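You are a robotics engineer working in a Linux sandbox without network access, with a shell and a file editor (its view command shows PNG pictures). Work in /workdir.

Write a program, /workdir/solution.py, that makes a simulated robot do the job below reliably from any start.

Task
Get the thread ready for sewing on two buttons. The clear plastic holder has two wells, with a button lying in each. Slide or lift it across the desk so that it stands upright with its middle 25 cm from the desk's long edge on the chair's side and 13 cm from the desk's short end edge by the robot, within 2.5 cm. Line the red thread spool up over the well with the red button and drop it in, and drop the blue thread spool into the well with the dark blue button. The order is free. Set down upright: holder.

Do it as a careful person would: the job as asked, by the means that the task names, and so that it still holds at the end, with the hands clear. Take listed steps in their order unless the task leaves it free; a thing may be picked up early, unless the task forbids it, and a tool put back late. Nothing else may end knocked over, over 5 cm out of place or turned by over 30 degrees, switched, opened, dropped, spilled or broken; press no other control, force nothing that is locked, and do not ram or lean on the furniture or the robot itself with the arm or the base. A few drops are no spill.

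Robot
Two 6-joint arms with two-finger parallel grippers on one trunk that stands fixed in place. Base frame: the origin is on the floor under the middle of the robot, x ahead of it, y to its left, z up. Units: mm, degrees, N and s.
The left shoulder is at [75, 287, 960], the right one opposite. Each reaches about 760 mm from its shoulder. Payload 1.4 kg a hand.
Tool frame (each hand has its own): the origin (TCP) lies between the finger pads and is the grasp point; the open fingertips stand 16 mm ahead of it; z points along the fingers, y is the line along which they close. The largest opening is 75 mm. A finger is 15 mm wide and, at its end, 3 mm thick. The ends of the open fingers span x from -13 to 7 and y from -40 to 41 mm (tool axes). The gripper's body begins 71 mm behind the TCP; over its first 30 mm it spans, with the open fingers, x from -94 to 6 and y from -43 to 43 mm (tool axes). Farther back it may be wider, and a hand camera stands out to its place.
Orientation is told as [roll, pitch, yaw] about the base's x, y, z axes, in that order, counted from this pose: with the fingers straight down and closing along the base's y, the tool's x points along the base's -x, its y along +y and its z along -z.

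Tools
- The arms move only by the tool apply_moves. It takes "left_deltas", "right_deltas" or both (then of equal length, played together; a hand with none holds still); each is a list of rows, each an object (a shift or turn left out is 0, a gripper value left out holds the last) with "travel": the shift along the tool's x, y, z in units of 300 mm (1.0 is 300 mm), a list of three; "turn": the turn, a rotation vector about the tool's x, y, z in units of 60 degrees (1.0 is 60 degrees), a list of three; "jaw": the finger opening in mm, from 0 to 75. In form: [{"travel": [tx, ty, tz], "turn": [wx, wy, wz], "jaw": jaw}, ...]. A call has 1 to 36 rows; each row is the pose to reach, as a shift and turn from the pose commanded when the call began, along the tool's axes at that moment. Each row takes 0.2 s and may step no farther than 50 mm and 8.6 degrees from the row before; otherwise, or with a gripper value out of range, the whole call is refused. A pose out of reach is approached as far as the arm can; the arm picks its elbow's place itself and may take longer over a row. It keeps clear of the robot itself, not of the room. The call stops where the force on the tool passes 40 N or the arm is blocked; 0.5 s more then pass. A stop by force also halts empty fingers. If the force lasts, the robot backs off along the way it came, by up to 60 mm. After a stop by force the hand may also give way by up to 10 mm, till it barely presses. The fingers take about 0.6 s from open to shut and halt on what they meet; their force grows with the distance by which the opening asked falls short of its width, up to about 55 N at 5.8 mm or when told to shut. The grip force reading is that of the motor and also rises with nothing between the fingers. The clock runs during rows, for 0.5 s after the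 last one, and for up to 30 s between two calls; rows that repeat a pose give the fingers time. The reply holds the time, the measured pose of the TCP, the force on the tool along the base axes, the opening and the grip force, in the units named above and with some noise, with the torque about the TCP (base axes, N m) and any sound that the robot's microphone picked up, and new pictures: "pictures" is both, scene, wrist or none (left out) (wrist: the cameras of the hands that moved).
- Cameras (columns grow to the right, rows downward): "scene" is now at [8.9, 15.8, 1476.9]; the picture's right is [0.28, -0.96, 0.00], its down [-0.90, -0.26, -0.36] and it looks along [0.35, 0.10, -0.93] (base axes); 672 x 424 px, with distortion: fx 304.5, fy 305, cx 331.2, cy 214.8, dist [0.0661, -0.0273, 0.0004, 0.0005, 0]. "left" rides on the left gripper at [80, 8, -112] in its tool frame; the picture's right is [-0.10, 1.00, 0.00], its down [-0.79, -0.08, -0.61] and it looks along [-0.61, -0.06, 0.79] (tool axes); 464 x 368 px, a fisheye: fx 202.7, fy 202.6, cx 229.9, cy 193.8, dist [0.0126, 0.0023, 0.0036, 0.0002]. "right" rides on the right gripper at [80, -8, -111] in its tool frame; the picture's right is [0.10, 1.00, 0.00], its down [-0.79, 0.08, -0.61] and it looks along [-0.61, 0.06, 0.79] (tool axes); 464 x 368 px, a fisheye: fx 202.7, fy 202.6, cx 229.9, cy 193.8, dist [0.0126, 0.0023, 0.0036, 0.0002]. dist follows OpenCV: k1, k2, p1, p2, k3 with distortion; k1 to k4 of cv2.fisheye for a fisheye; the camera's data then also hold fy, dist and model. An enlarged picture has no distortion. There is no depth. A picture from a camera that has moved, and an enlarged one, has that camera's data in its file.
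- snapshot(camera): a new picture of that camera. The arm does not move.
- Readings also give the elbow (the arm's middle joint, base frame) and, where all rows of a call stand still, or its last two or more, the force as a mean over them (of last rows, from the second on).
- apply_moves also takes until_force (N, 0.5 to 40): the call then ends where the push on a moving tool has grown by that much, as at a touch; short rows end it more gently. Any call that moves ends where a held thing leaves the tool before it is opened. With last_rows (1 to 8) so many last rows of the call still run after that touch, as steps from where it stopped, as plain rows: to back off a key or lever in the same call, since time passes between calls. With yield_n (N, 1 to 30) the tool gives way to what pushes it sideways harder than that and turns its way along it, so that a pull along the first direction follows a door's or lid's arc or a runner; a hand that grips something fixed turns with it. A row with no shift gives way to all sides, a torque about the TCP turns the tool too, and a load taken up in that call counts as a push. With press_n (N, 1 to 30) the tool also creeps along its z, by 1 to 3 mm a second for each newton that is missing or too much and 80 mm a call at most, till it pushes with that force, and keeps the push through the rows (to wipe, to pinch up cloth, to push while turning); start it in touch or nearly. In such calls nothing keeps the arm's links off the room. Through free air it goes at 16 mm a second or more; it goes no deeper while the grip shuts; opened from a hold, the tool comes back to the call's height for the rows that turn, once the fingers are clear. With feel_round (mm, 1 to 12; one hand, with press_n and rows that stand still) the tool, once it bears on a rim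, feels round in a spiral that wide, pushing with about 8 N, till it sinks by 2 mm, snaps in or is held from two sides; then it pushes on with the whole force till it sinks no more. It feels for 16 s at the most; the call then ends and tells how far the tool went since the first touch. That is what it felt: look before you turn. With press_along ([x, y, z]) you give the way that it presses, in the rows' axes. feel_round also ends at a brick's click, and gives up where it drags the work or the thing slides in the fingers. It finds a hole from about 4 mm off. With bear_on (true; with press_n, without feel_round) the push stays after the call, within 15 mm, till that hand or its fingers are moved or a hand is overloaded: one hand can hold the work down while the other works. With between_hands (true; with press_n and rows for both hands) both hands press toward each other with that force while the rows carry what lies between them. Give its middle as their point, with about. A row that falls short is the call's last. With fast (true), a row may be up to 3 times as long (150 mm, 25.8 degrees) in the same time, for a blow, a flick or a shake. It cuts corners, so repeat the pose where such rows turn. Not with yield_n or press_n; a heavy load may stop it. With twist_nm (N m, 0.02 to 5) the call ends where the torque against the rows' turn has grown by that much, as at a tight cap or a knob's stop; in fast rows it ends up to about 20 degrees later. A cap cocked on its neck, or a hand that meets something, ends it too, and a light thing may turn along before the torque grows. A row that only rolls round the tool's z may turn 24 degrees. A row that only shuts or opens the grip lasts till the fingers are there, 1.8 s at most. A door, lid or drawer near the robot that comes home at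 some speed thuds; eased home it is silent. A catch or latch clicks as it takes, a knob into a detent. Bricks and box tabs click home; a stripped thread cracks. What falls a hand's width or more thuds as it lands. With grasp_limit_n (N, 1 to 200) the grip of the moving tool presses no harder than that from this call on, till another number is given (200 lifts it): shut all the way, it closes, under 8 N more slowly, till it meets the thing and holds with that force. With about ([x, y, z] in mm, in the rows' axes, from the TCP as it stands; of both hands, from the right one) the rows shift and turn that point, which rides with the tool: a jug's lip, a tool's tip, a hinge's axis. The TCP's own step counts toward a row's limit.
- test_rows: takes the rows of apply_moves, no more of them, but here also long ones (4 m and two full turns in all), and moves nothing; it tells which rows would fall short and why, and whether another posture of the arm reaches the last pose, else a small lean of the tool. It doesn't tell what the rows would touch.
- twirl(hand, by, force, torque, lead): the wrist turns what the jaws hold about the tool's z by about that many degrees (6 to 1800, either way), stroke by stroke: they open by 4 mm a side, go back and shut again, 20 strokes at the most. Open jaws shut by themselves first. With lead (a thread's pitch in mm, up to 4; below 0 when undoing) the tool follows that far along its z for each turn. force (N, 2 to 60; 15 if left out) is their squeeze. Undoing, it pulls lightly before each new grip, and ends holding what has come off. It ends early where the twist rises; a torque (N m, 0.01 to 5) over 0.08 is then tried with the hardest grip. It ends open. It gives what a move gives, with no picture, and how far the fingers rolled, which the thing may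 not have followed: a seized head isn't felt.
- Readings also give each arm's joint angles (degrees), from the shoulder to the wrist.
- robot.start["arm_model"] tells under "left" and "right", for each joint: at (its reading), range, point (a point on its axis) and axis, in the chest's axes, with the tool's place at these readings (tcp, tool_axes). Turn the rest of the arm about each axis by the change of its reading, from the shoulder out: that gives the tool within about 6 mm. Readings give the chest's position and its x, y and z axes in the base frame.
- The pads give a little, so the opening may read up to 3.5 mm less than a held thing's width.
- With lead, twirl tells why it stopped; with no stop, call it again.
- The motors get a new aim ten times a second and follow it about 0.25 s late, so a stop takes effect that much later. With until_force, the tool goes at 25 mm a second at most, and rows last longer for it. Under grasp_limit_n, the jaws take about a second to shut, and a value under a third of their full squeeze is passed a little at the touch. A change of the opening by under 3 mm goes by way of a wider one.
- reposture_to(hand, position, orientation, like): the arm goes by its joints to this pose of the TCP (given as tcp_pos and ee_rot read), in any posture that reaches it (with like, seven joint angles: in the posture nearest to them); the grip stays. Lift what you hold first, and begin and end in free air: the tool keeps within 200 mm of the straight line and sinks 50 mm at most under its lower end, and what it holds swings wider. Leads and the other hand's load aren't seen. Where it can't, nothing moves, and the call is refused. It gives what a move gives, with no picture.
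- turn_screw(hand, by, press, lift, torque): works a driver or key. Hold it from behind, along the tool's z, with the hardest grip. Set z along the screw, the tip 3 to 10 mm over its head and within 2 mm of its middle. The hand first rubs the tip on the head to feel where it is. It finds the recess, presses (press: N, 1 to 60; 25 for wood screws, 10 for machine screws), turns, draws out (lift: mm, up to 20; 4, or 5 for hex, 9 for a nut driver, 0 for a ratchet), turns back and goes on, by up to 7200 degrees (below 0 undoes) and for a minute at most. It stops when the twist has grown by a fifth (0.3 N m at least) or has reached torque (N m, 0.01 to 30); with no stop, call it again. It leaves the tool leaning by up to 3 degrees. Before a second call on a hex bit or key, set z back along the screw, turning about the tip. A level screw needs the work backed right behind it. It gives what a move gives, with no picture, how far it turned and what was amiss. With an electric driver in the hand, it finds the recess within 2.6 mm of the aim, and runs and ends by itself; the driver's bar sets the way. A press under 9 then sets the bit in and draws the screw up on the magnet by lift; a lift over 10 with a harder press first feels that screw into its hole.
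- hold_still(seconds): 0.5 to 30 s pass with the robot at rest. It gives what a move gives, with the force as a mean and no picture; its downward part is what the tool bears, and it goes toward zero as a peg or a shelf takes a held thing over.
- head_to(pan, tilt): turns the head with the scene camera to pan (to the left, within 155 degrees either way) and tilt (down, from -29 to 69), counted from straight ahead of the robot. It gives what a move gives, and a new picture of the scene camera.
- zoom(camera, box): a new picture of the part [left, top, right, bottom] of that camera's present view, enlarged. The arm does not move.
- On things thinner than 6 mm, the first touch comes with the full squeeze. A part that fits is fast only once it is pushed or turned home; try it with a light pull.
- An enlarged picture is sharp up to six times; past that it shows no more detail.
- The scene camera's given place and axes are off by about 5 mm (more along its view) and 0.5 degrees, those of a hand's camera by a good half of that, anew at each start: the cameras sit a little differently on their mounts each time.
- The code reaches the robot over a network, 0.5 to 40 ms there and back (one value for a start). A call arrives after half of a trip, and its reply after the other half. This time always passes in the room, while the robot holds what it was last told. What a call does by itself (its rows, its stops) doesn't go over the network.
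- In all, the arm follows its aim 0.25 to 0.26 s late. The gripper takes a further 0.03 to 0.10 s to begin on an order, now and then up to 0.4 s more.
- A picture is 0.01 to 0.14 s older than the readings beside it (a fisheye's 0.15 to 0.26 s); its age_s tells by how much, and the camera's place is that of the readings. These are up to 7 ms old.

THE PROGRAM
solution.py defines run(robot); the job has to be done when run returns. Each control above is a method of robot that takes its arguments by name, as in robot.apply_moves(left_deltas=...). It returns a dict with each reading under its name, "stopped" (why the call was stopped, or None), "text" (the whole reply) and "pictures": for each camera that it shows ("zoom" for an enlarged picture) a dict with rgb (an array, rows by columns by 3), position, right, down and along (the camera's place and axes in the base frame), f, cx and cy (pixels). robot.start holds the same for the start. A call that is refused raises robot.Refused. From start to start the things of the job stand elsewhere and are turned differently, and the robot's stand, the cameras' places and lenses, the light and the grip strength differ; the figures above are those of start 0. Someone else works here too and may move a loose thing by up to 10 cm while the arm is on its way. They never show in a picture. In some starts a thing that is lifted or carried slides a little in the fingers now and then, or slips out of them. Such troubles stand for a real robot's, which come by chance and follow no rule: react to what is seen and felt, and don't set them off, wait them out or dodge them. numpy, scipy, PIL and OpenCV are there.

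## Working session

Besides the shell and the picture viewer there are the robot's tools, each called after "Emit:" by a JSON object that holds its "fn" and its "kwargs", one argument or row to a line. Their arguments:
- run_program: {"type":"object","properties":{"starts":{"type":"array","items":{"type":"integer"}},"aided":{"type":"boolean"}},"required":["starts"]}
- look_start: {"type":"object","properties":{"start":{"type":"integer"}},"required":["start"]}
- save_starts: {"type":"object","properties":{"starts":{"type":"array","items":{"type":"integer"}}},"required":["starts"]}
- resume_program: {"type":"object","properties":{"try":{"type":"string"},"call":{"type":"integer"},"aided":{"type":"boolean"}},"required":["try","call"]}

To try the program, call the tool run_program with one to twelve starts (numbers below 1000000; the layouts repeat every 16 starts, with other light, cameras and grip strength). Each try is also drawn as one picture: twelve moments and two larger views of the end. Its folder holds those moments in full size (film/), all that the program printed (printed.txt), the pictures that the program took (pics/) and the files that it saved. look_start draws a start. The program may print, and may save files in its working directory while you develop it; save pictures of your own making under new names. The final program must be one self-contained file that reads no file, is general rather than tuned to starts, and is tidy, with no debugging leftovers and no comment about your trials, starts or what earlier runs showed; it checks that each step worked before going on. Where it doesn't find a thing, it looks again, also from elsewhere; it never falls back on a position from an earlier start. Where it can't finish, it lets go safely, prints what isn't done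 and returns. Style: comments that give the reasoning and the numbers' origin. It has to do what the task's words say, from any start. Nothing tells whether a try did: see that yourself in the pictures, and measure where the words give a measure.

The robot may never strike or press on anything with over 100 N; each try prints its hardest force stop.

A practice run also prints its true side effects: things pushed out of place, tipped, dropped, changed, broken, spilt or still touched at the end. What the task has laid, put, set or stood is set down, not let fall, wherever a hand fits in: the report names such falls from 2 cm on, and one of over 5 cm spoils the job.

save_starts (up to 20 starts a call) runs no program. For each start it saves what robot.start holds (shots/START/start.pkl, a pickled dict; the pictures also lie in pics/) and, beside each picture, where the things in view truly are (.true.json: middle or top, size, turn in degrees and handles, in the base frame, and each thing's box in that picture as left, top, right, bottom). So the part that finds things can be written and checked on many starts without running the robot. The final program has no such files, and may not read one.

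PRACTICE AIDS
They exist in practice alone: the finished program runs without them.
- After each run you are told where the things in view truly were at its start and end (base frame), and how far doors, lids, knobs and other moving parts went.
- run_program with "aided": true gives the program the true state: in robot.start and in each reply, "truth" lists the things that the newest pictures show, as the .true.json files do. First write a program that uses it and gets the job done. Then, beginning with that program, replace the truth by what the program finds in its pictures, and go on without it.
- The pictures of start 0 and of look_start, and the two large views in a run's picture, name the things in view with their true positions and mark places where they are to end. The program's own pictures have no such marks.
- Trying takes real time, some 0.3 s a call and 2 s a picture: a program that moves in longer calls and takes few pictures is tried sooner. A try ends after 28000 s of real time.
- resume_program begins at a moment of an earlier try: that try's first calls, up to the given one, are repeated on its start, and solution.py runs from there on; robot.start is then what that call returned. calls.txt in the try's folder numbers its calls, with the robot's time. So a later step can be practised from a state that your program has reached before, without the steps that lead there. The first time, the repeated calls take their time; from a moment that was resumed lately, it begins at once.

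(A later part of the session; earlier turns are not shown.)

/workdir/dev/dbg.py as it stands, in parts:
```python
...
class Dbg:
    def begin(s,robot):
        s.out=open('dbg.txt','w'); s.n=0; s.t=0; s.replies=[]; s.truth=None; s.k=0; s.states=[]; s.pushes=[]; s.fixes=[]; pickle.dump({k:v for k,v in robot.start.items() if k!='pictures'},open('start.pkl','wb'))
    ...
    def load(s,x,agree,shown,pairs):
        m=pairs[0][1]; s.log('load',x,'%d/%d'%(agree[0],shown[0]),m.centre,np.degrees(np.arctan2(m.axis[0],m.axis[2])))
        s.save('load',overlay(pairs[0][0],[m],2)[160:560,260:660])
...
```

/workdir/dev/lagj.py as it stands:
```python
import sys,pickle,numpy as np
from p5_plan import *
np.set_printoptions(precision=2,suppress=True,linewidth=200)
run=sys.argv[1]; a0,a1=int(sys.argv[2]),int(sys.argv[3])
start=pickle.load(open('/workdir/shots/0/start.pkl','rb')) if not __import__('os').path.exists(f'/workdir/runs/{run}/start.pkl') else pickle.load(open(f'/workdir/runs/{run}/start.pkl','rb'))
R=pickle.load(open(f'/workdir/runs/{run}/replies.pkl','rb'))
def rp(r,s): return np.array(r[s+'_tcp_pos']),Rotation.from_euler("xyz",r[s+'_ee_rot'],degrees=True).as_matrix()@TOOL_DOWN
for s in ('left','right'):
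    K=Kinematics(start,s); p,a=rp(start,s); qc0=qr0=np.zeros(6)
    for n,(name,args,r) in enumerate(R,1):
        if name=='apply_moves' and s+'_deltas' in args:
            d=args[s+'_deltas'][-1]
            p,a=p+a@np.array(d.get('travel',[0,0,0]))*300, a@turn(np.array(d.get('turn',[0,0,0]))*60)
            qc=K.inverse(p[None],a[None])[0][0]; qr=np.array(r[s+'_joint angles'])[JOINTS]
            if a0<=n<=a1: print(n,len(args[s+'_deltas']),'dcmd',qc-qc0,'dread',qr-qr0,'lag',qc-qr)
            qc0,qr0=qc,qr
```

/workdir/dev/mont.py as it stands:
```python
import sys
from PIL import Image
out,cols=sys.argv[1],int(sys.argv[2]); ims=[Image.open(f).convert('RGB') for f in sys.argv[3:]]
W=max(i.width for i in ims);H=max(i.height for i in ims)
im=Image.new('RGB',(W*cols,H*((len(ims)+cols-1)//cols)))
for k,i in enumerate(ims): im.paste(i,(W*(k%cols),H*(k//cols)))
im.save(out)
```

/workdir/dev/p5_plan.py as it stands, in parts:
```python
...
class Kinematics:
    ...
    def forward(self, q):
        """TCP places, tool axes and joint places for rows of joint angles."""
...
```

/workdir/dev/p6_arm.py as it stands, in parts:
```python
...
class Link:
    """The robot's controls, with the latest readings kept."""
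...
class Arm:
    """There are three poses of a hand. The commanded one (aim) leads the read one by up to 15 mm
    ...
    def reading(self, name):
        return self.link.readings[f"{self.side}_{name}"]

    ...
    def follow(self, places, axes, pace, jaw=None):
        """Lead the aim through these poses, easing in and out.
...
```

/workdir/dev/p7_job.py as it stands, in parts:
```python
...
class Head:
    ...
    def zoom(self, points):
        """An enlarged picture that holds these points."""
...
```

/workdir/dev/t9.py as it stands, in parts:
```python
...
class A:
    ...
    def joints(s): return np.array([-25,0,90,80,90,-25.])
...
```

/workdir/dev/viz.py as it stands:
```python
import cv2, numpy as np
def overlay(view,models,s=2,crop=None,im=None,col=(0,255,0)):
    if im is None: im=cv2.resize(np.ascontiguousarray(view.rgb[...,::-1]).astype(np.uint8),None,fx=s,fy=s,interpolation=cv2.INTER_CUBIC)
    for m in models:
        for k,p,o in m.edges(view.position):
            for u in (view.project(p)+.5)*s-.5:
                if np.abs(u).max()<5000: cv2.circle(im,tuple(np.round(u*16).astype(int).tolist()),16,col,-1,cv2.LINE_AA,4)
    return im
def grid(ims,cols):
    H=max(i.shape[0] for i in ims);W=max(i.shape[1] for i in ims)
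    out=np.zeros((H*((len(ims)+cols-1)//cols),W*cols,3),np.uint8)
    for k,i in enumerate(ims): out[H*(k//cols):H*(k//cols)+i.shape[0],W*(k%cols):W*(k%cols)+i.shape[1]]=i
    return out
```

```bash
cd /workdir/dev && cat dbg.py | cut -c1-200; cat p4_fit.py
```

```text
import numpy as np, pickle, cv2, os, time
from scipy.spatial.transform import Rotation
import sys; sys.path.insert(0,'/workdir/dev')
from viz import overlay, grid
np.set_printoptions(precision=1,suppress=True,linewidth=220)
def f(x):
    if isinstance(x,(float,np.floating)): return '%.2f'%x
    if isinstance(x,(list,tuple)): return '['+' '.join(f(v) for v in x)+']'
    return str(x)
class Dbg:
    def begin(s,robot):
        s.out=open('dbg.txt','w'); s.n=0; s.t=0; s.replies=[]; s.truth=None; s.k=0; s.states=[]; s.pushes=[]; s.fixes=[]; pickle.dump({k:v for k,v in robot.start.items() if k!='pictures'},open('start.
    def log(s,*a):
        if not hasattr(s,'out'): print(*[f(v) for v in a]); return
        print('%3d %5.1f'%(s.n,s.t),*[f(v) for v in a],file=s.out,flush=True)
    def reply(s,name,args,r):
        s.n+=1; s.t=r.get('time',s.t)
        q=dict(r); q['pictures']={c:{**p,'rgb':cv2.imencode('.png',p['rgb'])[1]} for c,p in r.get('pictures',{}).items()}
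        s.replies.append((name,args,q))
        if r.get('stopped'): s.log('STOP',r['stopped'])
        extra=[l for l in r['text'].split('\n') if any(w in l.lower() for w in('sound','heard','short','thud','slip'))]
        if extra: s.log('TEXT',extra)
        if r.get('truth'):
            T=[(t['name'][:6],t['centre'],t.get('yaw'),t.get('tilt')) for t in r['truth'] if t['name'] in('case holder','thread spool')]
            if T!=s.truth: s.log('TRUTH',' '.join('%s%s y%s t%s'%(n,[int(v) for v in c],y,t) for n,c,y,t in T)); s.truth=T
    def save(s,tag,im):
        if hasattr(s,'out'): cv2.imwrite('d%03d_%s.jpg'%(s.n,tag),im,[1,88])
    def moved(s,arm):
        s.states.append((s.n,arm.side,arm.aim[0]-arm.read_pose()[0],arm.leads.copy()))
    def before(s,arm,w,target,view):
        if not hasattr(s,'out'): return
        sp=lambda p:(p.colour,p.centre,p.axis)
        s.fixes.append(dict(n=s.n,side=arm.side,error=arm.error.copy(),mount=arm.mount,sighted=arm.sighted,hold=arm.hold and (sp(arm.hold.first),sp(arm.hold.spool)),
            desk=(w.desk.corner,w.desk.yaw),holder=w.holder and (w.holder.centre,w.holder.yaw),buttons={c:b.centre for c,b in w.buttons.items()},spools=[sp(p) for p in w.spools.values()],
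            target=getattr(target,'colour',type(target).__name__)))
    def fix(s,arm,x,agree,shown,pairs,aim):
        e=arm.error+x[:6]
        s.log('fix',arm.side[0],e[:3],e[3:6],'tgt',x[6+4*aim:10+4*aim],' '.join('%s%d/%d'%(type(m).__name__[0],a,b) for (v,m),a,b in zip(pairs,agree,shown)))
        s.save('fix',overlay(pairs[0][0],[m for v,m in pairs],1))
    def load(s,x,agree,shown,pairs):
        m=pairs[0][1]; s.log('load',x,'%d/%d'%(agree[0],shown[0]),m.centre,np.degrees(np.arctan2(m.axis[0],m.axis[2])))
        s.save('load',overlay(pairs[0][0],[m],2)[160:560,260:660])
    def survey(s,w,tiles):
        s.log('survey desk',w.desk.corner[:2],w.desk.yaw,'holder',w.holder and (w.desk.uv(w.holder.centre),w.holder.yaw),'red side',w.well_side.get('red'),'buttons',list(w.buttons),'loaded',w.loaded,'
        ims=[]
        for v in tiles+([s.view] if s.view else []):
            im=overlay(v,[t for t in [w.desk,w.holder,*w.buttons.values(),*w.spools.values()] if t],1)
            for u in v.project(w.clutter): cv2.circle(im,(int(u[0]),int(u[1])),1,(255,0,255),-1)
            ims.append(cv2.resize(im,(672,424)))
        if s.view: ims.append(cv2.resize(s.view.rgb[...,::-1].astype(np.uint8),(672,424)))
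        if ims: s.save('survey',grid(ims,2))
    def grasp(s,g):
        if g is None or not np.isfinite(g.cost): s.log('grasp none'); return
        a=Rotation.from_matrix(g.axes@np.diag([-1.,1,-1])).as_euler('yxz',degrees=True); q,sl=g.arm.solve(g.place[None],g.axes[None])
        s.log(f'grasp {g.arm.side[0]} c{g.cost:.1f} h{a[2]:.0f} t{-a[0]:.0f} r{a[1]:.0f} slack{sl[0]:.0f} open{g.opening:.0f}',g.place)
    def shot(s,job,arm):
        if not os.path.exists('/workdir/dev/SHOTS'): return
        a=job.head.zoom(arm.pose()[0]+np.array([[-90,-120,-60],[90,120,0.]])).rgb[...,::-1]
        b=job.link.call('snapshot',camera=arm.side)['pictures'][arm.side]['rgb'][...,::-1]
        s.save('shot',np.hstack([a[27:395,100:572].astype(np.uint8),b]))
    def end(s,job):
        pickle.dump(s.replies,open('replies.pkl','wb')); pickle.dump((s.states,s.pushes,s.fixes),open('states.pkl','wb'))
D=Dbg()
from p3_things import *
from dbg import D
#--8<--
# ---------------------------------------------------------------- fitting models to edges
def edge_response(view, kind, uv, normal):
    """How much the picture looks like an edge of this kind at uv; 1 is a just usable edge."""
    def at(image, offset):
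        return sample(image, uv + offset * normal)

    if kind in COLOURS:     # the colour ends
        return (at(view.excess[kind], -1.0) - at(view.excess[kind], 1.0)) / 0.03
    if kind == "desk":      # white ends; the wooden edge band and the floor hold little blue
        inner, outer = at(view.tone[..., 2], -1.0), at(view.tone[..., 2], 1.0)
        return (inner - outer) / 0.07 * (at(view.tone[..., 2], -3.0) > 0.5) * (at(view.grey, 3.0) > 0.17)
    if kind == "finger":    # black ends
        return (at(view.grey, 1.0) - at(view.grey, -1.0)) / 0.08 * (at(view.grey, -1.5) < 0.55)
    here = at(view.grey, 0.0) + 0.05
    if kind == "rim":       # darker or lighter than both its sides
        return np.abs(at(view.grey, -2.0) + at(view.grey, 2.0) - 2 * at(view.grey, 0.0)) / here / 0.03
    return (at(view.grey, 1.2) - at(view.grey, -1.2)) / here / 0.012    # the plastic darkens the desk


def project_edge(view, points, outside):
    """Pixel places and outward normals of an edge."""
    uv = view.project(points)
    tangent = unit(np.gradient(uv, axis=0) + 1e-9)
    normal = tangent[:, ::-1] * [1, -1]
    flip = np.where(np.sum(normal * (view.project(outside) - uv), -1) < 0, -1, 1)
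    return uv, normal * flip[:, None]


def find_edge(view, kind, points, outside, reach):
    """Search along the normals; gives the places found, the normals and which ones are usable."""
    uv, normal = project_edge(view, points, outside)
    offsets = np.arange(-reach, reach + 0.25, 0.5)
    response = edge_response(view, kind, uv[:, None] + offsets[:, None] * normal[:, None], normal[:, None])
    if kind in ("rim", "tint"):     # faint and straight: neighbours along the line back each other
        response = ndimage.uniform_filter1d(np.minimum(response, 8), 3, axis=0, mode="nearest")
    best = np.argmax(response * (1 - 0.4 * (offsets / reach) ** 2), 1).clip(1, len(offsets) - 2)
    a, b, c = (response[np.arange(len(uv)), best + k] for k in (-1, 0, 1))
    peak = offsets[best] + 0.5 * np.clip((a - c) / np.minimum(2 * (a - 2 * b + c), -1e-9), -1, 1)
    place = uv + peak[:, None] * normal
    visible = view.inside(uv, 3) & (sample(view.hidden, uv) < 0.1) & (sample(view.hidden, place) < 0.1)
    return place, normal, visible, visible & (b > 1) & (np.abs(peak) < reach - 0.4)


def fit_edges(build, start, sigma, reaches):
    """Find the numbers x for which build(x), a list of (view, model), lies on the pictures' edges.

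    x is held near zero by sigma. Gives x and, for each pair, how many of the model's edge points
    agree with the picture and how many are in view."""
    x, sigma = np.array(start, float), np.array(sigma, float)
    for reach in reaches:
        pairs = build(x)
        eyes = [view.position for view, _ in pairs]
        found = [[find_edge(view, *edge, reach) for edge in model.edges(eye)]
                 for (view, model), eye in zip(pairs, eyes)]
        place, normal, visible, usable = (np.concatenate([e[k] for f in found for e in f]) for k in range(4))
        owner = np.concatenate([np.full(len(e[0]), i) for i, f in enumerate(found) for e in f])

        def misses(y):
            uv = []
            for (view, model), eye, f in zip(build(y), eyes, found):
                edges = model.edges(view.position if isinstance(model, Spool) else eye)
                if len(edges) != len(f):
                    return None
                uv.append(view.project(np.concatenate([e[1] for e in edges])))
            return np.sum((np.concatenate(uv) - place) * normal, -1)

        miss = misses(x)
        steps = [misses(x + 0.02 * e) for e in np.eye(len(x))]
        slope = np.array([np.zeros(len(miss)) if s is None else (s - miss) / 0.02 for s in steps]).T
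        step = np.zeros(len(x))
        for _ in range(8):
            # Errors along one edge go together, so a point counts as 1.5 px though it is finer.
            weight = usable / 1.5 ** 2 / (1 + ((miss + slope @ step) / max(0.7, reach / 4)) ** 2)
            information = slope.T @ (weight[:, None] * slope) + np.diag(sigma ** -2)
            step = -np.linalg.solve(information, slope.T @ (weight * miss) + x / sigma ** 2)
        x = x + step
    agree = usable & (np.abs(miss + slope @ step) < 1.5)
    D.spread = np.sqrt(np.diag(np.linalg.inv(information)))  #DBG
    return x, np.bincount(owner, agree), np.bincount(owner, visible)


def refine(view, model, reaches):
    """Fit one thing's place and turn on the desk; gives it and the share of its edges that agree."""
    x, agree, shown = fit_edges(lambda y: [(view, model.moved(y))], np.zeros(3), [30, 30, 30], reaches)
    return model.moved(x), agree[0] / max(shown[0], 12)


# ---------------------------------------------------------------- finding things
def find_desk(view):
    """The corner nearest the robot from which two square, white-on-dark edges run off."""
    step, best = 4.0, (0.0, None)
    grid = np.arange(-500, 1100, step)
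    log_white = np.log(view.tone[..., 2] + 0.1)
    for yaw in np.arange(-80, -9, 2.0):
        frame = Desk((0, 0), yaw)
        uv = view.project(frame.point(np.stack(np.meshgrid(grid, grid, indexing="ij"), -1)))
        top = np.where(view.inside(uv), sample(log_white, uv), np.nan)
        rises = []
        for axis, length in ((0, 430), (1, 650)):
            inner, outer = np.roll(top, -2, axis), np.roll(top, 2, axis)
            rise = np.nan_to_num(np.clip(inner - outer, 0, 0.5) * (inner > np.log(0.7)))
            n = int(length / step)
            rises.append(ndimage.uniform_filter1d(rise, n, 1 - axis, mode="constant", origin=-(n // 2)))
        score = rises[0] * rises[1] * (np.hypot(*np.meshgrid(grid, grid)) < 450)
        i, j = np.unravel_index(np.argmax(score), score.shape)
        if score[i, j] > best[0]:
            best = (score[i, j], Desk(frame.point((grid[i], grid[j])), yaw))
    if best[1] is None:
        return None
    desk, support = refine(view, best[1], (8, 5, 3, 3))
    return desk if support > 0.5 else None


class Blob:
    """A patch of one colour."""

    def __init__(self, view, colour, mask):
        rows, cols = np.nonzero(mask)
        self.view, self.colour = view, colour
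        self.pixels = np.c_[cols, rows].astype(float)
        self.uv = self.pixels.mean(0)
        self.purity = float(np.median(view.purity[colour][mask]))
        self.grey = float(np.median(view.grey[mask]))

    def place(self, z):
        return self.view.on_level(self.uv, z)

    def area(self, point):
        """Its size in square mm, were it at that point."""
        return len(self.pixels) / self.view.px_per_mm(point) ** 2


def find_blobs(view, colour):
    """Patches of the thread's or the button's colour.

    Thread has a purity of 0.5 to 0.7, the red button 0.35 to 0.6 and the dark blue one 0.15 to
    0.35 through the plastic. Wood stays under 0.3, and the hoop's pale blue cloth is bright."""
    if colour == "red":
        seed = (view.purity["red"] > 0.33) & (view.excess["red"] > 0.12)
    else:
        seed = (view.purity["blue"] > 0.13) & (view.excess["blue"] > 0.05) & (view.grey < 0.75)
    labels, _ = ndimage.label(seed)
    blobs = []
    for i, box in enumerate(ndimage.find_objects(labels), 1):
        values = view.excess[colour][box][labels[box] == i]
        if len(values) >= 5:
            mask = (labels == i) & (view.excess[colour] > 0.4 * np.percentile(values, 85))
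            blobs.append(Blob(view, colour, mask))
    return blobs


def fit_spool(blob):
    """The spool, lying or standing on the desk, that explains a patch best, and how well."""
    view = blob.view
    centre = blob.place(DESK_Z + SPOOL_R + 5)
    reach = max(3.0, 6 * view.px_per_mm(centre))
    guesses = [Spool(blob.colour, at_height(centre, DESK_Z + SPOOL_R), direction(a)) for a in range(0, 180, 30)]
    guesses.append(Spool(blob.colour, blob.place(DESK_Z + SPOOL_HALF), UP))
    fits = [refine(view, guess, (reach, reach, max(2.5, reach / 2), 2.5)) for guess in guesses]
    return max(fits, key=lambda fit: fit[1])


def fit_button(blob):
    view = blob.view
    guess = Button(blob.colour, blob.place(BUTTON_Z))
    return refine(view, guess, (max(2.5, 4 * view.px_per_mm(guess.centre)), 2.5))


def holder_score(view, holder, shifts):
    """How well the holder's edges show in the picture, for many shifts of it at once."""
    total = []
    for kind, points, outside in holder.edges(view.position):
        _, normal = project_edge(view, points, outside)
        uv = view.project(points[::2] + shifts[:, None])
        response = np.max([edge_response(view, kind, uv + k * normal[::2], normal[::2]) for k in (-1, 0, 1)], 0)
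        total.append((np.clip(response, 0, 3) * view.inside(uv) * (1 - sample(view.hidden, uv))).mean(1))
    return np.mean(total, 0)


def search_holder(view, guesses):
    """Search for the holder's outline round each guess (middle, yaw, mm to either side)."""
    step = 2.5 / view.px_per_mm(at_height(guesses[0][0], RIM_Z))
    peaks = []
    for centre, yaw, spread in guesses:
        offsets = np.arange(-spread, spread + step, step)
        shifts = np.stack(np.meshgrid(offsets, offsets, [0.0]), -1).reshape(-1, 3)
        score = holder_score(view, Holder(centre, yaw), shifts)
        peaks.append((score.max(), Holder(centre + shifts[score.argmax()], yaw)))
    peaks.sort(key=lambda peak: -peak[0])
    return max((refine(view, holder, (5, 4, 3, 3)) for _, holder in peaks[:4]), key=lambda fit: fit[1])
```

```bash
cd /workdir/dev && python3 lagj.py 009_start2 38 42 | cut -c1-200; python3 - <<'E'
import pickle,numpy as np,glob
R=pickle.load(open('/workdir/runs/009_start2/replies.pkl','rb'))
for n in (38,39,40,41,42,43,44,45,47):
    r=R[n-1][2]; print(n,R[n-1][0],r.get('left_joint angles'),r.get('left_tcp_pos'),r.get('left_force'),r.get('left_wrist_torque'))
s=pickle.load(open('/workdir/runs/009_start2/start.pkl','rb'))
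print(s['arm_model']['left']['range'])
lo=np.full(7,999.);hi=-lo
for f in glob.glob('/workdir/runs/*/replies.pkl'):
    for _,_,r in pickle.load(open(f,'rb')):
        for sd in('left','right'):
            if sd+'_joint angles' in r:
                q=np.array(r[sd+'_joint angles']); lo=np.minimum(lo,q);hi=np.maximum(hi,q)
print(lo,hi)
print(R[40][2]['text'][:900])
E
```

```text
39 16 dcmd [ 26.43  60.16 -47.34   2.12 -23.83  93.17] dread [ 26.2  58.5 -45.3  -4.5 -23.5  92.5] lag [ 0.03  1.06 -1.74  6.63 -0.33  0.26]
40 8 dcmd [ 0.01  0.7  -0.3   0.2  -0.16  0.21] dread [ 0.   1.2 -1.8 -0.1 -0.2  0.1] lag [ 0.03  0.56 -0.24  6.93 -0.3   0.37]
41 6 dcmd [ 0.02 -1.18  0.47  6.61 -0.07  0.08] dread [ 0.  -0.6  2.3  0.9 -0.1  0.5] lag [ 0.06 -0.02 -2.08 12.63 -0.27 -0.05]
42 5 dcmd [-0.04  1.06 -2.26  5.86 -0.04 -0.53] dread [-0.1 -0.1  0.6  0.   0.1  0. ] lag [ 0.12  1.13 -4.93 18.5  -0.4  -0.58]
38 zoom None None None None
39 apply_moves [1.4, 59.1, 0.0, 44.4, 75.5, 66.5, 67.9] [543.0, 184.8, 886.0] [-13.5, -0.2, -3.3] [0.05, -0.77, 0.01]
40 apply_moves [1.4, 60.3, 0.0, 42.6, 75.4, 66.3, 68.0] [548.5, 184.0, 884.2] [0.9, -1.2, -1.2] [-0.01, -0.78, -0.03]
41 apply_moves [1.4, 59.7, 0.0, 44.9, 76.3, 66.2, 68.5] [538.0, 183.6, 880.1] [-5.1, -1.4, -5.0] [0.03, -1.44, -0.06]
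42 apply_moves [1.3, 59.6, 0.0, 45.5, 76.3, 66.3, 68.5] [536.2, 184.6, 878.5] [-13.1, -2.2, -5.6] [0.0, -1.44, 0.05]
43 apply_moves [1.4, 59.3, 0.0, 46.0, 76.6, 66.2, 68.5] [533.1, 183.8, 879.0] [5.1, -1.3, -4.6] [0.01, -1.29, 0.0]
44 apply_moves [1.5, 58.1, 0.0, 47.7, 77.1, 66.2, 68.5] [526.9, 183.6, 881.9] [8.6, -0.7, -4.7] [0.02, -1.25, -0.01]
45 apply_moves [1.4, 57.5, 0.0, 48.9, 77.2, 65.9, 68.5] [522.6, 183.6, 882.8] [-12.9, -1.9, -5.5] [-0.06, -1.39, -0.03]
47 apply_moves [1.2, 58.1, 0.0, 63.6, 44.6, 64.8, 70.8] [576.7, 181.2, 817.5] [-4.7, -0.9, 0.9] [0.08, -0.03, -0.01]
[[-148.0, 173.0], [-88.0, 118.0], [0.0, 0.0], [2.0, 175.0], [-88.0, 88.0], [2.0, 178.0], [-118.0, 118.0]]
[-55.6 -10.7   0.   26.2 -20.1  22.8 -77.7] [ 59.   77.6   0.  122.3  87.7 161.  101. ]
time: 87.3
left_tcp_pos: [538.0, 183.6, 880.1]
left_ee_rot: [-8.3, 22.4, 65.6]
left_force: [-5.1, -1.4, -5.0]
left_wrist_torque: [0.03, -1.44, -0.06]
left_width: 47.8
left_grip_force: 0.0
left_joint angles: [1.4, 59.7, 0.0, 44.9, 76.3, 66.2, 68.5]
left_elbow: [308.5, 294.7, 1093.3]
right_tcp_pos: [298.4, -430.3, 1041.5]
right_ee_rot: [-4.1, -9.4, 0.3]
right_force: [4.9, -1.1, 2.9]
right_wrist_torque: [-0.01, -0.01, -0.04]
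right_width: 33.9
right_grip_force: 0.1
right_joint angles: [-24.9, 0.6, 0.0, 89.2, 80.0, 89.8, -24.9]
right_elbow: [80.5, -312.6, 1224.7]
left joints allow a turn about the tool's z of: [0.0, -40.0]
chest position: [0.1, 0.1, 960.1]
chest axes: [[1.0, 0.0, 0.0], [0.0, 1.0, 0.0], [0.0, 0.0, 1.0]]
head pan, tilt: [0.0, 59.9]
```

```bash
cd /workdir && cat > solution.py <<'E'
import numpy as np, cv2
def run(robot):
    r=robot.head_to(pan=30,tilt=45)
    p=r['pictures']['scene']
    P=np.array([500,200,1030.])-np.array(p['position'])
    z=P@p['along']; u=p['cx']+p['f']*(P@p['right'])/z; v=p['cy']+p['f']*(P@p['down'])/z
    q=robot.zoom(camera='scene',box=[int(u-130),int(v-82),int(u+130),int(v+82)])['pictures']['zoom']
    cv2.imwrite('w.png',np.hstack([p['rgb'],q['rgb']])[...,::-1])
    print(r['left_joint angles'],r['left_wrist_torque'])
E
head -45 runs/009_start2/calls.txt | tail -8
```

```text
38 76.1 s zoom
39 83.4 s apply_moves
40 85.5 s apply_moves
41 87.3 s apply_moves
42 88.3 s apply_moves
43 89.3 s apply_moves
44 90.2 s apply_moves
45 91.0 s apply_moves
```

Emit:
{"fn": "resume_program", "kwargs": {
  "try": "009_start2",
  "call": 41
}}

```text
start 2: the program crashed; ended at 89 s after 2 calls; force stops 0; side effects: none; picture: runs/010_start2/film.png
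truly, at the start (base frame, mm): case holder middle [472.0, -67.0, 787.0], turned -45.0 degrees; sewing desk right end top [544.0, 163.0, 735.0], turned -45.0 degrees; thread spool middle [530.0, 177.0, 750.0], turned -60.0 degrees; case holder first cell top [451.0, -46.0, 739.0], turned -45.0 degrees; thread spool middle [622.0, 85.0, 750.0], turned -60.0 degrees; case holder second cell top [493.0, -88.0, 739.0], turned -45.0 degrees; coat button middle [451.0, -46.0, 741.0], turned -45.0 degrees
truly, at the end (base frame, mm): case holder middle [497.0, 36.0, 787.0], turned -45.0 degrees; sewing desk right end top [544.0, 163.0, 735.0], turned -45.0 degrees; thread spool middle [530.0, 177.0, 750.0], turned -60.0 degrees; case holder first cell top [477.0, 57.0, 739.0], turned -45.0 degrees; thread spool middle [622.0, 85.0, 750.0], turned -60.0 degrees; case holder second cell top [518.0, 15.0, 739.0], turned -45.0 degrees; coat button middle [477.0, 57.0, 741.0], turned -45.0 degrees; coat button middle [518.0, 15.0, 741.0], turned -45.0 degrees; sewing machine power switch middle [712.0, 360.0, 821.0], slid to -0.0 (shut 0.0, open 10.0); handwheel middle [724.0, 335.0, 957.0], turned to -0.0 degrees (shut 0.0, open 360.0); bobbin middle [735.0, 14.0, 741.0], turned -45.0 degrees; bobbin winder latch middle [743.0, 355.0, 1027.0], slid to 0.0 (shut 0.0, open 7.0); bobbin winder shaft middle [761.0, 373.0, 1023.0], turned to -0.0 degrees (shut 0.0, open 360.0); bobbin middle [759.0, -26.0, 741.0], turned -45.0 degrees; bobbin middle [799.0, -49.0, 741.0], turned -45.0 degrees; sewing machine cord middle [892.0, 43.0, 747.0]
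truly, parts that move: handwheel turns from 0 (shut) to 360 (open) degrees: -0 at the start, -0 to -0 on the way, -0 at the end; sewing machine power switch slides from 0 (shut) to 10 (open) mm: -0 at the start, -0 to -0 on the way, -0 at the end; bobbin winder latch slides from 0 (shut) to 7 (open) mm: 0 at the start, 0 to 0 on the way, 0 at the end; bobbin winder shaft turns from 0 (shut) to 360 (open) degrees: -0 at the start, -0 to -0 on the way, -0 at the end
Traceback (most recent call last):
  File "solution.py", line 8, in run
    cv2.imwrite('w.png',np.hstack([p['rgb'],q['rgb']])[...,::-1])
                        ~~~~~~~~~^^^^^^^^^^^^^^^^^^^^^
ValueError: all the input array dimensions except for the concatenation axis must match exactly, but along dimension 0, the array at index 0 has size 424 and the array at index 1 has size 422
```

```bash
cd /workdir && ls runs/010_start2/pics runs/010_start2/film | head -30; cd dev; python3 mont.py /tmp/m.png 2 $(ls ../runs/010_start2/pics/*.png | tail -2)
```

```text
runs/010_start2/film:
00_0s.png
01_6s.png
02_18s.png
03_29s.png
04_42s.png
05_51s.png
06_63s.png
07_69s.png
08_74s.png
09_83s.png
10_89s.png
11_89s.png

runs/010_start2/pics:
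053_scene.json
053_scene.png
054_zoom.json
054_zoom.png
```

View /workdir/runs/010_start2/film.png

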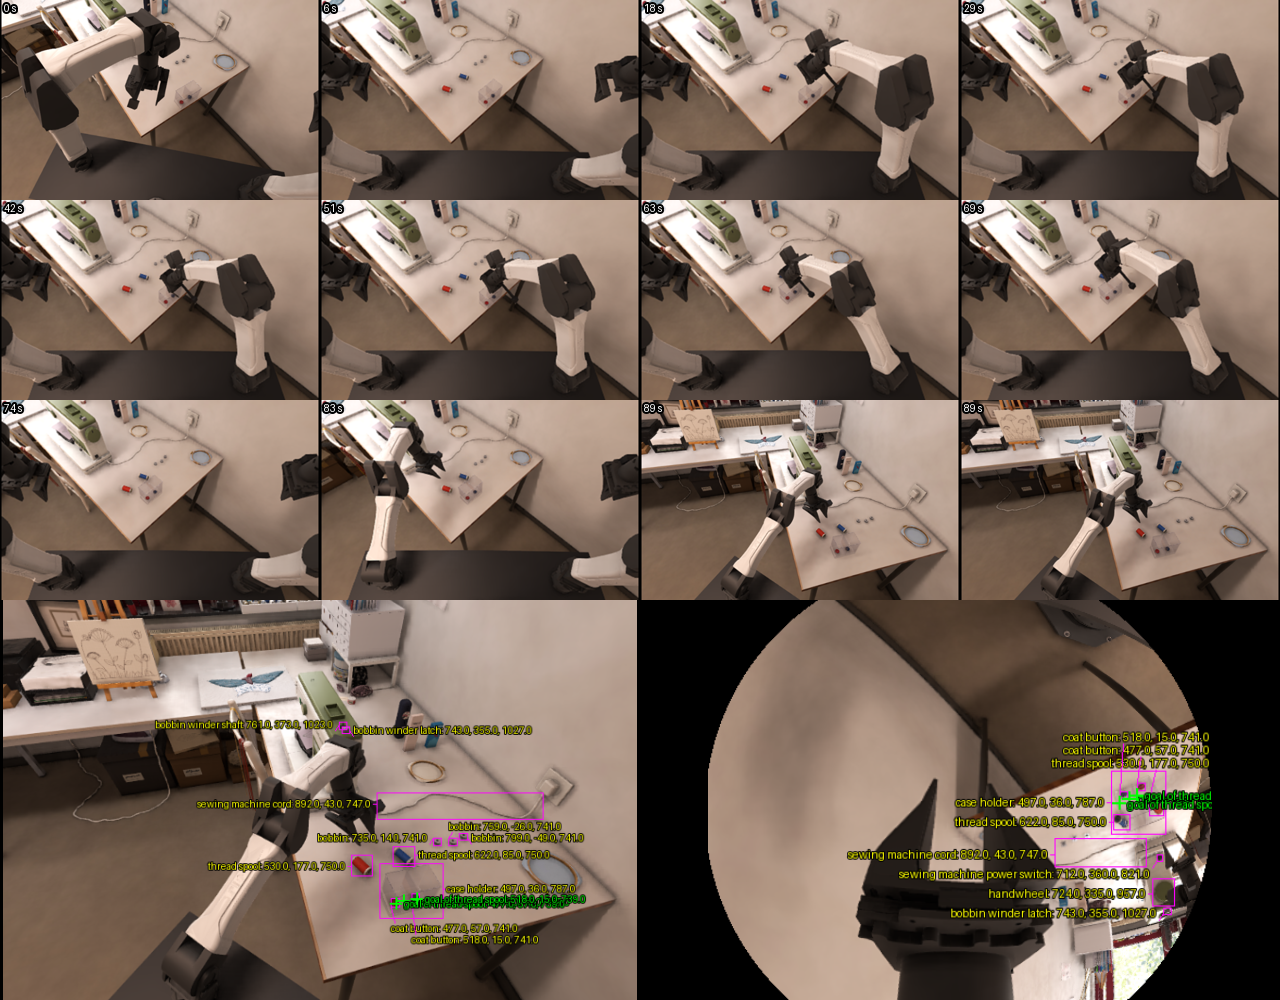

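View /workdir/runs/010_start2/pics/054_zoom.png

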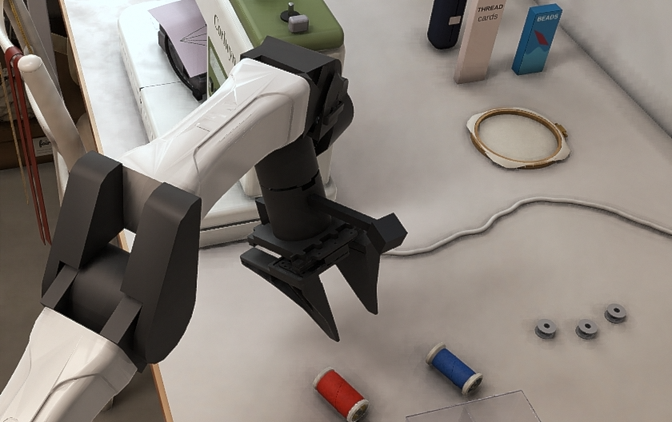

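```bash
cd /workdir/dev && cat build.py && python3 build.py && cd .. && cat >> solution.py <<'E'

def run(robot):
    D.begin(robot)
    link=Link(robot); arm=Arm(link,'left')
    def go(q,pace):
        a=arm.joints(arm.aim); t=np.linspace(0,1,21)[1:,None]
        arm.follow(*arm.kinematics.forward(a+t*(np.array(q,float)-a))[:2],pace)
    go([60,10,90,55,90,0],0.9)
    for j5 in (0,68,-68):
        for j4 in ((30,45,60,70,80,90,100,110,120,135,150) if j5==0 else (45,66,90,114,135)):
            go([60,10,90,55,j4,j5],0.9)
            out=[]
            for j3 in (62,68,73,78,82,86):
                go([60,10,90,j3,j4,j5],0.5)
                q=arm.joints(); out.append(round(j3-q[3],1))
                if j3-q[3]>2.5: break
            print(j5,j4,'reached',round(q[3],1),out,'SHORT' if 'out of reach' in link.readings['text'] else '')
            go([60,10,90,55,j4,j5],0.9)
E
```

```text
import sys,re,glob
final=len(sys.argv)>1
out=[]
for i,fn in enumerate(sorted(glob.glob('/workdir/dev/p[0-9]_*.py'))):
    s=open(fn).read()
    if '#--8<--\n' in s: s=s.split('#--8<--\n',1)[1]
    out.append(s.rstrip('\n'))
    if i==0 and not final: out.append("import sys; sys.path.insert(0,'/workdir/dev')\nfrom dbg import D")
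s='\n\n\n'.join(out)+'\n'
if final: s=''.join(l for l in s.splitlines(True) if not l.rstrip().endswith('#DBG'))
else: s+='''

_run=run
def run(robot):
    D.begin(robot)
    try: _run(robot)
    finally: D.end(None)
'''
compile(s,'solution','exec'); open('/workdir/solution.py','w').write(s); print(len(s.splitlines()),'lines')
1701 lines
```

Emit:
{"fn": "run_program", "kwargs": {
  "starts": [0],
  "aided": true
}}

```text
start 0: the program ran to its end; ended at 296 s after 169 calls; force stops 0; side effects: none; picture: runs/011_start0/film.png
truly, at the start (base frame, mm): case holder middle [500.0, -86.0, 787.0], turned -45.0 degrees; sewing desk right end top [474.0, 163.0, 735.0], turned -45.0 degrees; thread spool middle [460.0, 177.0, 750.0], turned -60.0 degrees; case holder first cell top [479.0, -65.0, 739.0], turned -45.0 degrees; thread spool middle [552.0, 85.0, 750.0], turned -60.0 degrees; case holder second cell top [521.0, -106.0, 739.0], turned -45.0 degrees; coat button middle [479.0, -65.0, 741.0], turned -45.0 degrees
truly, at the end (base frame, mm): case holder middle [500.0, -86.0, 787.0], turned -45.0 degrees; sewing desk right end top [474.0, 163.0, 735.0], turned -45.0 degrees; thread spool middle [460.0, 177.0, 750.0], turned -60.0 degrees; case holder first cell top [479.0, -65.0, 739.0], turned -45.0 degrees; thread spool middle [552.0, 85.0, 750.0], turned -60.0 degrees; case holder second cell top [521.0, -106.0, 739.0], turned -45.0 degrees; coat button middle [479.0, -65.0, 741.0], turned -45.0 degrees; handwheel middle [653.0, 335.0, 957.0], turned to -0.0 degrees (shut 0.0, open 360.0); bobbin winder latch middle [672.0, 354.0, 1027.0], slid to 0.0 (shut 0.0, open 7.0)
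truly, parts that move: handwheel turns from 0 (shut) to 360 (open) degrees: -0 at the start, -0 to -0 on the way, -0 at the end; bobbin winder latch slides from 0 (shut) to 7 (open) mm: 0 at the start, 0 to 0 on the way, 0 at the end
.float64(0.4), np.float64(0.6)] 
0 45 reached 86.1 [np.float64(-0.1), np.float64(0.4), np.float64(0.2), np.float64(0.6), np.float64(0.4), np.float64(-0.1)] 
0 60 reached 85.8 [np.float64(0.3), np.float64(0.1), np.float64(0.4), np.float64(0.4), np.float64(0.1), np.float64(0.2)] 
0 70 reached 86.0 [np.float64(0.5), np.float64(0.9), np.float64(0.1), np.float64(0.3), np.float64(0.2), np.float64(0.0)] 
0 80 reached 85.8 [np.float64(0.2), np.float64(0.1), np.float64(0.7), np.float64(0.6), np.float64(0.3), np.float64(0.2)] 
0 90 reached 85.4 [np.float64(0.4), np.float64(0.5), np.float64(0.3), np.float64(0.4), np.float64(0.5), np.float64(0.6)] 
0 100 reached 85.7 [np.float64(0.3), np.float64(0.3), np.float64(0.5), np.float64(0.5), np.float64(0.5), np.float64(0.3)] 
0 110 reached 85.6 [np.float64(0.5), np.float64(0.6), np.float64(0.4), np.float64(0.5), np.float64(0.4), np.float64(0.4)] 
0 120 reached 85.8 [np.float64(0.3), np.float64(0.9), np.float64(0.5), np.float64(0.5), np.float64(0.5), np.float64(0.2)] 
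0 135 reached 85.5 [np.float64(0.3), np.float64(0.8), np.float64(1.0), np.float64(1.0), np.float64(0.5), np.float64(0.5)] 
0 150 reached 85.2 [np.float64(0.3), np.float64(0.8), np.float64(1.1), np.float64(1.2), np.float64(1.1), np.float64(0.8)] 
68 45 reached 85.9 [np.float64(-0.2), np.float64(0.3), np.float64(0.2), np.float64(0.2), np.float64(0.3), np.float64(0.1)] 
68 66 reached 85.5 [np.float64(0.5), np.float64(0.4), np.float64(0.2), np.float64(0.5), np.float64(0.7), np.float64(0.5)] 
68 90 reached 85.5 [np.float64(0.6), np.float64(0.3), np.float64(0.1), np.float64(0.0), np.float64(0.6), np.float64(0.5)] 
68 114 reached 85.7 [np.float64(0.8), np.float64(0.6), np.float64(0.6), np.float64(0.7), np.float64(0.3), np.float64(0.3)] 
68 135 reached 85.3 [np.float64(0.6), np.float64(0.5), np.float64(0.8), np.float64(0.5), np.float64(0.4), np.float64(0.7)] 
-68 45 reached 85.9 [np.float64(0.3), np.float64(0.4), np.float64(0.3), np.float64(0.1), np.float64(0.2), np.float64(0.1)] 
-68 66 reached 85.7 [np.float64(0.2), np.float64(0.4), np.float64(0.1), np.float64(0.3), np.float64(0.3), np.float64(0.3)] 
-68 90 reached 85.4 [np.float64(0.2), np.float64(0.1), np.float64(0.6), np.float64(0.2), np.float64(0.5), np.float64(0.6)] 
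-68 114 reached 85.3 [np.float64(0.4), np.float64(0.4), np.float64(0.2), np.float64(0.7), np.float64(0.7), np.float64(0.7)] 
-68 135 reached 85.1 [np.float64(0.7), np.float64(0.8), np.float64(0.4), np.float64(0.4), np.float64(0.8), np.float64(0.9)]
```

```bash
cd /workdir/dev && grep -E "^ *(3[0-9]|4[0-9]|5[0-9]) .*(fix|grasp|travel)" ../runs/009_start2/dbg.txt | cut -c1-170; python3 build.py && cd .. && cat >> solution.py <<'E'

def run(robot):
    D.begin(robot)
    link=Link(robot); link.readings=robot.hold_still(seconds=0.5)
    import pickle
    robot.start['arm_model']=pickle.load(open('/workdir/runs/009_start2/start.pkl','rb'))['arm_model']
    arm=Arm(link,'left')
    q0=arm.joints()
    lag=np.array([0.06,-0.02,-2.08,12.63,-0.27,-0.05])
    p,a,_=arm.kinematics.forward((q0+lag)[None]); arm.aim=(p[0],a[0])
    def go(q,tag,jaw=None):
        a=arm.joints(arm.aim); t=np.linspace(0,1,21)[1:,None]
        arm.follow(*arm.kinematics.forward(a+t*(np.array(q,float)-a))[:2],0.5,jaw)
        print(tag,'read',arm.joints(),'lag',np.array(q)-arm.joints(),arm.reading('wrist_torque'))
    q=np.array([1.4,60,44,83,66.3,68.3])
    go(q,'same')
    go(q,'jaw75',75.); go(q,'jaw48',48.)
    for tag,d in (('j1-15',[0,-15,0,0,0,0]),('j1-30',[0,-30,0,0,0,0]),('j2+20',[0,-30,20,0,0,0]),('j2+40',[0,-45,40,0,0,0]),('back',[0,-15,0,0,0,0]),('j4=90',[0,-15,0,0,24,0]),('j5=0',[0,-15,0,0,24,-68]),('j4=66',[0,-15,0,0,0,-68]),('j4=114',[0,-15,0,0,48,-68])):
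        go(q+d,tag)
E
```

```text
 33  68.8 travel right [-25.   0.  90.  80.  90. -25.] lean 0 spare 6.09
 38  74.4 grasp l c2.4 h69 t-24 r-4 slack13 open48 [532.6 180.9 758.5]
 38  74.4 travel left [ 1.4 60.2 42.6 82.1 66.2 68.2] lean 0 spare 11.22
 46  91.0 fix l [ 2.2  5.2 -1.2] [ 0.2  1.2 -2.9] tgt [0.1 0.4 0.1 0.3] D30/34 S32/32 S31/32 H81/88 B20/20 B12/20
 46  91.0 grasp l c1.6 h69 t-24 r-4 slack24 open48 [532.7 181.4 758.5]
 50 101.5 fix l [ 2.3  6.1 -1.2] [ 0.7 -0.8 -4.2] tgt [-0.   0.1 -0.1  0.1] D19/22 S32/32 S31/32 H62/64 B20/20 B16/20
 50 101.5 grasp l c1.5 h69 t-24 r-4 slack26 open48 [532.7 181.4 758.5]
 57 114.7 fix l [ 2.2  6.2 -1. ] [ 0.8  0.5 -5.7] tgt [0. 0. 0. 0.] D13/13 S0/28 S32/32 H39/40 B20/20 B17/20
1701 lines
```

Emit:
{"fn": "resume_program", "kwargs": {
  "try": "009_start2",
  "call": 41
}}

```text
start 2: the program ran to its end; ended at 118 s after 13 calls; force stops 0; side effects: none; picture: runs/012_start2/film.png
truly, at the start (base frame, mm): case holder middle [472.0, -67.0, 787.0], turned -45.0 degrees; sewing desk right end top [544.0, 163.0, 735.0], turned -45.0 degrees; thread spool middle [530.0, 177.0, 750.0], turned -60.0 degrees; case holder first cell top [451.0, -46.0, 739.0], turned -45.0 degrees; thread spool middle [622.0, 85.0, 750.0], turned -60.0 degrees; case holder second cell top [493.0, -88.0, 739.0], turned -45.0 degrees; coat button middle [451.0, -46.0, 741.0], turned -45.0 degrees
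truly, at the end (base frame, mm): case holder middle [497.0, 36.0, 787.0], turned -45.0 degrees; sewing desk right end top [544.0, 163.0, 735.0], turned -45.0 degrees; thread spool middle [530.0, 177.0, 750.0], turned -60.0 degrees; case holder first cell top [477.0, 57.0, 739.0], turned -45.0 degrees; thread spool middle [622.0, 85.0, 750.0], turned -60.0 degrees; case holder second cell top [518.0, 15.0, 739.0], turned -45.0 degrees; handwheel middle [724.0, 335.0, 957.0], turned to -0.0 degrees (shut 0.0, open 360.0); bobbin winder latch middle [743.0, 355.0, 1027.0], slid to 0.0 (shut 0.0, open 7.0); sewing machine power switch middle [712.0, 360.0, 821.0], slid to -0.0 (shut 0.0, open 10.0); coat button middle [477.0, 57.0, 741.0], turned -45.0 degrees; sewing machine middle [878.0, 539.0, 884.0], turned -135.0 degrees; coat button middle [518.0, 15.0, 741.0], turned -45.0 degrees
truly, parts that move: sewing machine power switch slides from 0 (shut) to 10 (open) mm: -0 at the start, -0 to -0 on the way, -0 at the end; handwheel turns from 0 (shut) to 360 (open) degrees: -0 at the start, -0 to -0 on the way, -0 at the end; bobbin winder latch slides from 0 (shut) to 7 (open) mm: 0 at the start, 0 to 0 on the way, 0 at the end; bobbin winder shaft turns from 0 (shut) to 360 (open) degrees: -0 at the start, -0 to -0 on the way, -0 at the end; thread tension dial turns from -120 (shut) to 120 (open) degrees: -0 at the start, -0 to -0 on the way, -0 at the end
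same read [ 1.4 59.8 45.9 76.1 66.3 68.6] lag [ 0.   0.2 -1.9  6.9  0.  -0.3] [-0.01, -0.76, -0.01]
jaw75 read [ 1.3 59.7 46.  76.1 66.3 68.5] lag [ 0.1  0.3 -2.   6.9  0.  -0.2] [0.0, -0.77, -0.03]
jaw48 read [ 1.3 59.7 46.  76.1 66.3 68.5] lag [ 0.1  0.3 -2.   6.9  0.  -0.2] [0.04, -0.79, -0.04]
j1-15 read [ 1.3 46.3 43.9 77.9 66.3 68.4] lag [ 0.1 -1.3  0.1  5.1 -0.  -0.1] [0.0, -0.66, 0.0]
j1-30 read [ 1.3 31.2 43.5 79.8 66.3 68.4] lag [ 0.1 -1.2  0.5  3.2 -0.  -0.1] [-0.02, -0.44, 0.03]
j2+20 read [ 1.4 31.2 63.4 81.4 66.3 68.4] lag [-0.  -1.2  0.6  1.6 -0.  -0.1] [-0.02, -0.23, -0.01]
j2+40 read [ 1.3 15.9 83.3 83.5 66.3 68.5] lag [ 0.1 -0.9  0.7 -0.5 -0.  -0.2] [-0.02, -0.02, 0.0]
back read [ 1.4 44.4 45.1 77.7 66.3 68.4] lag [-0.   0.6 -1.1  5.3 -0.  -0.1] [0.02, -0.71, 0.0]
j4=90 read [ 1.4 45.2 45.1 77.8 89.8 68.3] lag [ 0.  -0.2 -1.1  5.2  0.5 -0. ] [-0.06, -0.64, 0.01]
j5=0 read [ 1.4 44.9 44.1 77.6 90.1  0.8] lag [ 0.   0.1 -0.1  5.4  0.2 -0.5] [-0.03, -0.7, 0.04]
j4=66 read [ 1.5 45.7 43.4 77.6 66.7  0.6] lag [-0.1 -0.7  0.6  5.4 -0.4 -0.3] [0.0, -0.72, 0.01]
j4=114 read [  1.4  45.8  44.1  78.1 113.8   0.5] lag [-0.  -0.8 -0.1  4.9  0.5 -0.2] [-0.08, -0.61, 0.0]
```

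```bash
cd /workdir/dev && grep -nE "TROUBLE|grasp|travel|fix" ../runs/009_start7/dbg.txt | head -14 | cut -c1-150; python3 lagj.py 009_start7 7 26 | cut -c1-170; cat t9.py | head -40
```

```text
1:  0   0.0 travel left [-25.   0.  90.  80.  90. -25.] lean 0 spare 0.00
3:  1   2.8 travel right [-25.   0.  90.  80.  90. -25.] lean 0 spare 0.00
13:  6   7.3 grasp r c13.8 h46 t55 r0 slack9 open34 [671.2  -5.8 827.1]
15:  6   7.3 travel right [ 21.9  69.4  26.2  31.9  70.4 -14.4] lean 0 spare 32.00
17:  8  20.8 fix r [ 0.2 -0.   0. ] [-5.6  2.2 -0.9] tgt [ 1.2 -0.1 -1.4  0. ] D9/9 S32/32 S32/32 H54/61 B9/9 B0/0
18:  8  20.8 grasp r c16.2 h45 t55 r0 slack6 open34 [672.5  -6.1 827.1]
19: 14  29.8 TROUBLE the right hand doesn't get where it is sent
20: 14  29.8 travel right [-25.   0.  90.  80.  90. -25.] lean 0 spare 10.90
30: 19  35.7 grasp l c14.8 h-44 t50 r0 slack18 open34 [624.6 -14.8 831.9]
32: 19  35.7 travel left [ 26.5  57.9  44.4  29.   76.7 -11.5] lean 0 spare 36.00
34: 22  47.5 fix l [ 2.2 -1.6 -2.2] [-4.3  9.7 -1.1] tgt [ 1.2 -2.3 -0.6  0. ] D21/21 S0/0 S0/0 H60/67 B20/20 B20/20
35: 22  47.5 grasp l c14.8 h-45 t50 r0 slack13 open34 [625.8 -16.6 831.9]
36: 24  50.3 fix l [ 2.4 -1.7 -2.4] [-4.1 10.  -1.1] tgt [-0.5 -0.8 -0.2  0. ] D21/21 S0/0 S0/0 H69/72 B20/20 B18/20
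37: 24  50.3 grasp l c14.6 h-45 t50 r0 slack13 open34 [625.3 -17.2 831.9]
20 21 dcmd [ 51.5   57.92 -45.57 -51.01 -13.34  13.53] dread [ 51.1  55.9 -43.7 -51.7 -13.2  13.1] lag [ 0.    1.41 -1.37  0.29 -0.24 -0.07]
21 2 dcmd [-0.01  0.7  -0.3   0.15 -0.12 -0.06] dread [ 0.   0.2  0.  -0.2 -0.2  0. ] lag [-0.01  1.91 -1.67  0.64 -0.16 -0.13]
23 6 dcmd [ 0.48  4.39 -0.86 -4.22 -0.4   3.77] dread [ 0.2  5.3 -1.9 -3.1 -0.4  3.6] lag [ 0.27  1.   -0.63 -0.48 -0.16  0.04]
25 2 dcmd [ 0.05 -0.58  0.37 -0.08  0.05 -0.28] dread [ 0.1  0.   0.2 -0.6  0.  -0.1] lag [ 0.22  0.43 -0.46  0.04 -0.11 -0.14]
26 6 dcmd [-0.02  0.77  2.48 -2.53 -0.01  0.11] dread [-0.1  0.5  2.  -2.   0.  -0.1] lag [ 0.29  0.69  0.02 -0.49 -0.12  0.07]
7 21 dcmd [ 46.85  69.43 -63.85 -48.08 -19.57  10.58] dread [ 46.7  68.6 -63.8 -48.2 -19.   10.3] lag [-0.15  0.73 -0.45  0.22 -0.67  0.08]
9 6 dcmd [-0.26  2.09  4.8  -6.2   1.33  0.95] dread [-0.2  2.7  3.1 -4.7  0.3  0.6] lag [-0.21  0.12  1.25 -1.28  0.37  0.44]
10 2 dcmd [-0.07 -1.38  0.97 -1.11  0.23  0.18] dread [-0.1 -0.7  4.6 -3.4  0.2  0.5] lag [-0.18 -0.56 -2.37  1.01  0.39  0.12]
11 5 dcmd [-0.04  0.94 -3.81  2.44 -0.43 -0.73] dread [ 0.  -0.2 -4.4  2.6  0.  -0.3] lag [-0.22  0.59 -1.79  0.85 -0.03 -0.31]
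12 5 dcmd [-0.02  0.31  2.83 -1.22  0.05 -0.07] dread [-0.1  0.7  0.7  0.   0.  -0.1] lag [-0.14  0.2   0.34 -0.37  0.02 -0.28]
13 2 dcmd [ 0.23 -1.24  0.47 -0.49 -0.    0.34] dread [ 0.1 -0.3  0.8 -1.   0.   0.1] lag [-0.01 -0.75  0.01  0.14  0.02 -0.04]
14 2 dcmd [ 0.01 -0.09 -1.3   0.95  0.04  0.  ] dread [ 0.   0.1 -3.1  1.9  0.  -0.1] lag [-0.   -0.94  1.81 -0.8   0.06  0.06]
15 22 dcmd [-46.7  -70.14  59.86  53.72  18.34 -11.26] dread [-46.9 -70.8  61.7  52.6  18.  -11.3] lag [ 0.2  -0.27 -0.04  0.32  0.4   0.1 ]
from p5_plan import *
import pickle,json,time
np.set_printoptions(precision=0,suppress=True,linewidth=200)
class A:
    def __init__(s,st,side): s.kinematics=Kinematics(st,side); s.side=side; s.unlucky=[]
    def solve(s,p,R): return s.kinematics.inverse(p,R)
    def joints(s): return np.array([-25,0,90,80,90,-25.])
def desc(g):
    if not np.isfinite(g.cost): return g.arm.side[0]+' --'
    a=Rotation.from_matrix(g.axes@TOOL_DOWN).as_euler('yxz',degrees=True); q,sl=g.arm.solve(g.place[None],g.axes[None])
    return f'{g.arm.side[0]} c{g.cost:.1f} h{a[2]:.0f} t{-a[0]:.0f} r{a[1]:.0f} s{sl[0]:.0f}'
def mkworld(i):
    T=json.load(open(f'../shots/{i}/pics/000_left.true.json'))['things']
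    top=[t for t in T if t['name'].startswith('sewing desk')][0]['top']
    w=World(Desk(Desk(top,-45).point((-200,-251)),-45))
    w.holder=Holder(T[0]['centre'],-45); w.well_side={'red':-1,'blue':1}
    w.spools={c:Spool(c,at_height(w.desk.point((u,251)),750),direction(70)) for c,u in(('red',180),('blue',310))}
    return w
st=pickle.load(open('../shots/0/start.pkl','rb')); arms=[A(st,'left'),A(st,'right')]
if __name__=='__main__':
  L=pickle.load(open('../runs/003_start0/log.pkl','rb'))
  for t,r in L[::9]:
    if 'left_tcp_pos' in r:
        q=np.array(r['left_joint angles'])[JOINTS][None]; p,R,_=arms[0].kinematics.forward(q); print(p[0]-r['left_tcp_pos'],np.abs(arms[0].solve(p,R)[0]-q).max().round(2))
  for i in range(16):
    w=mkworld(i); t=time.time()
    o=[desc(plan_pinch(a,w,w.goal())) for a in arms]
    w.holder=Holder(w.goal(),-45)
    if i in(0,2,3,6): o+=[c+' '+desc(plan_spool_grasp(a,w,c)) for c in COLOURS for a in arms]
    print(i,' | '.join(o),round(time.time()-t,1))
```

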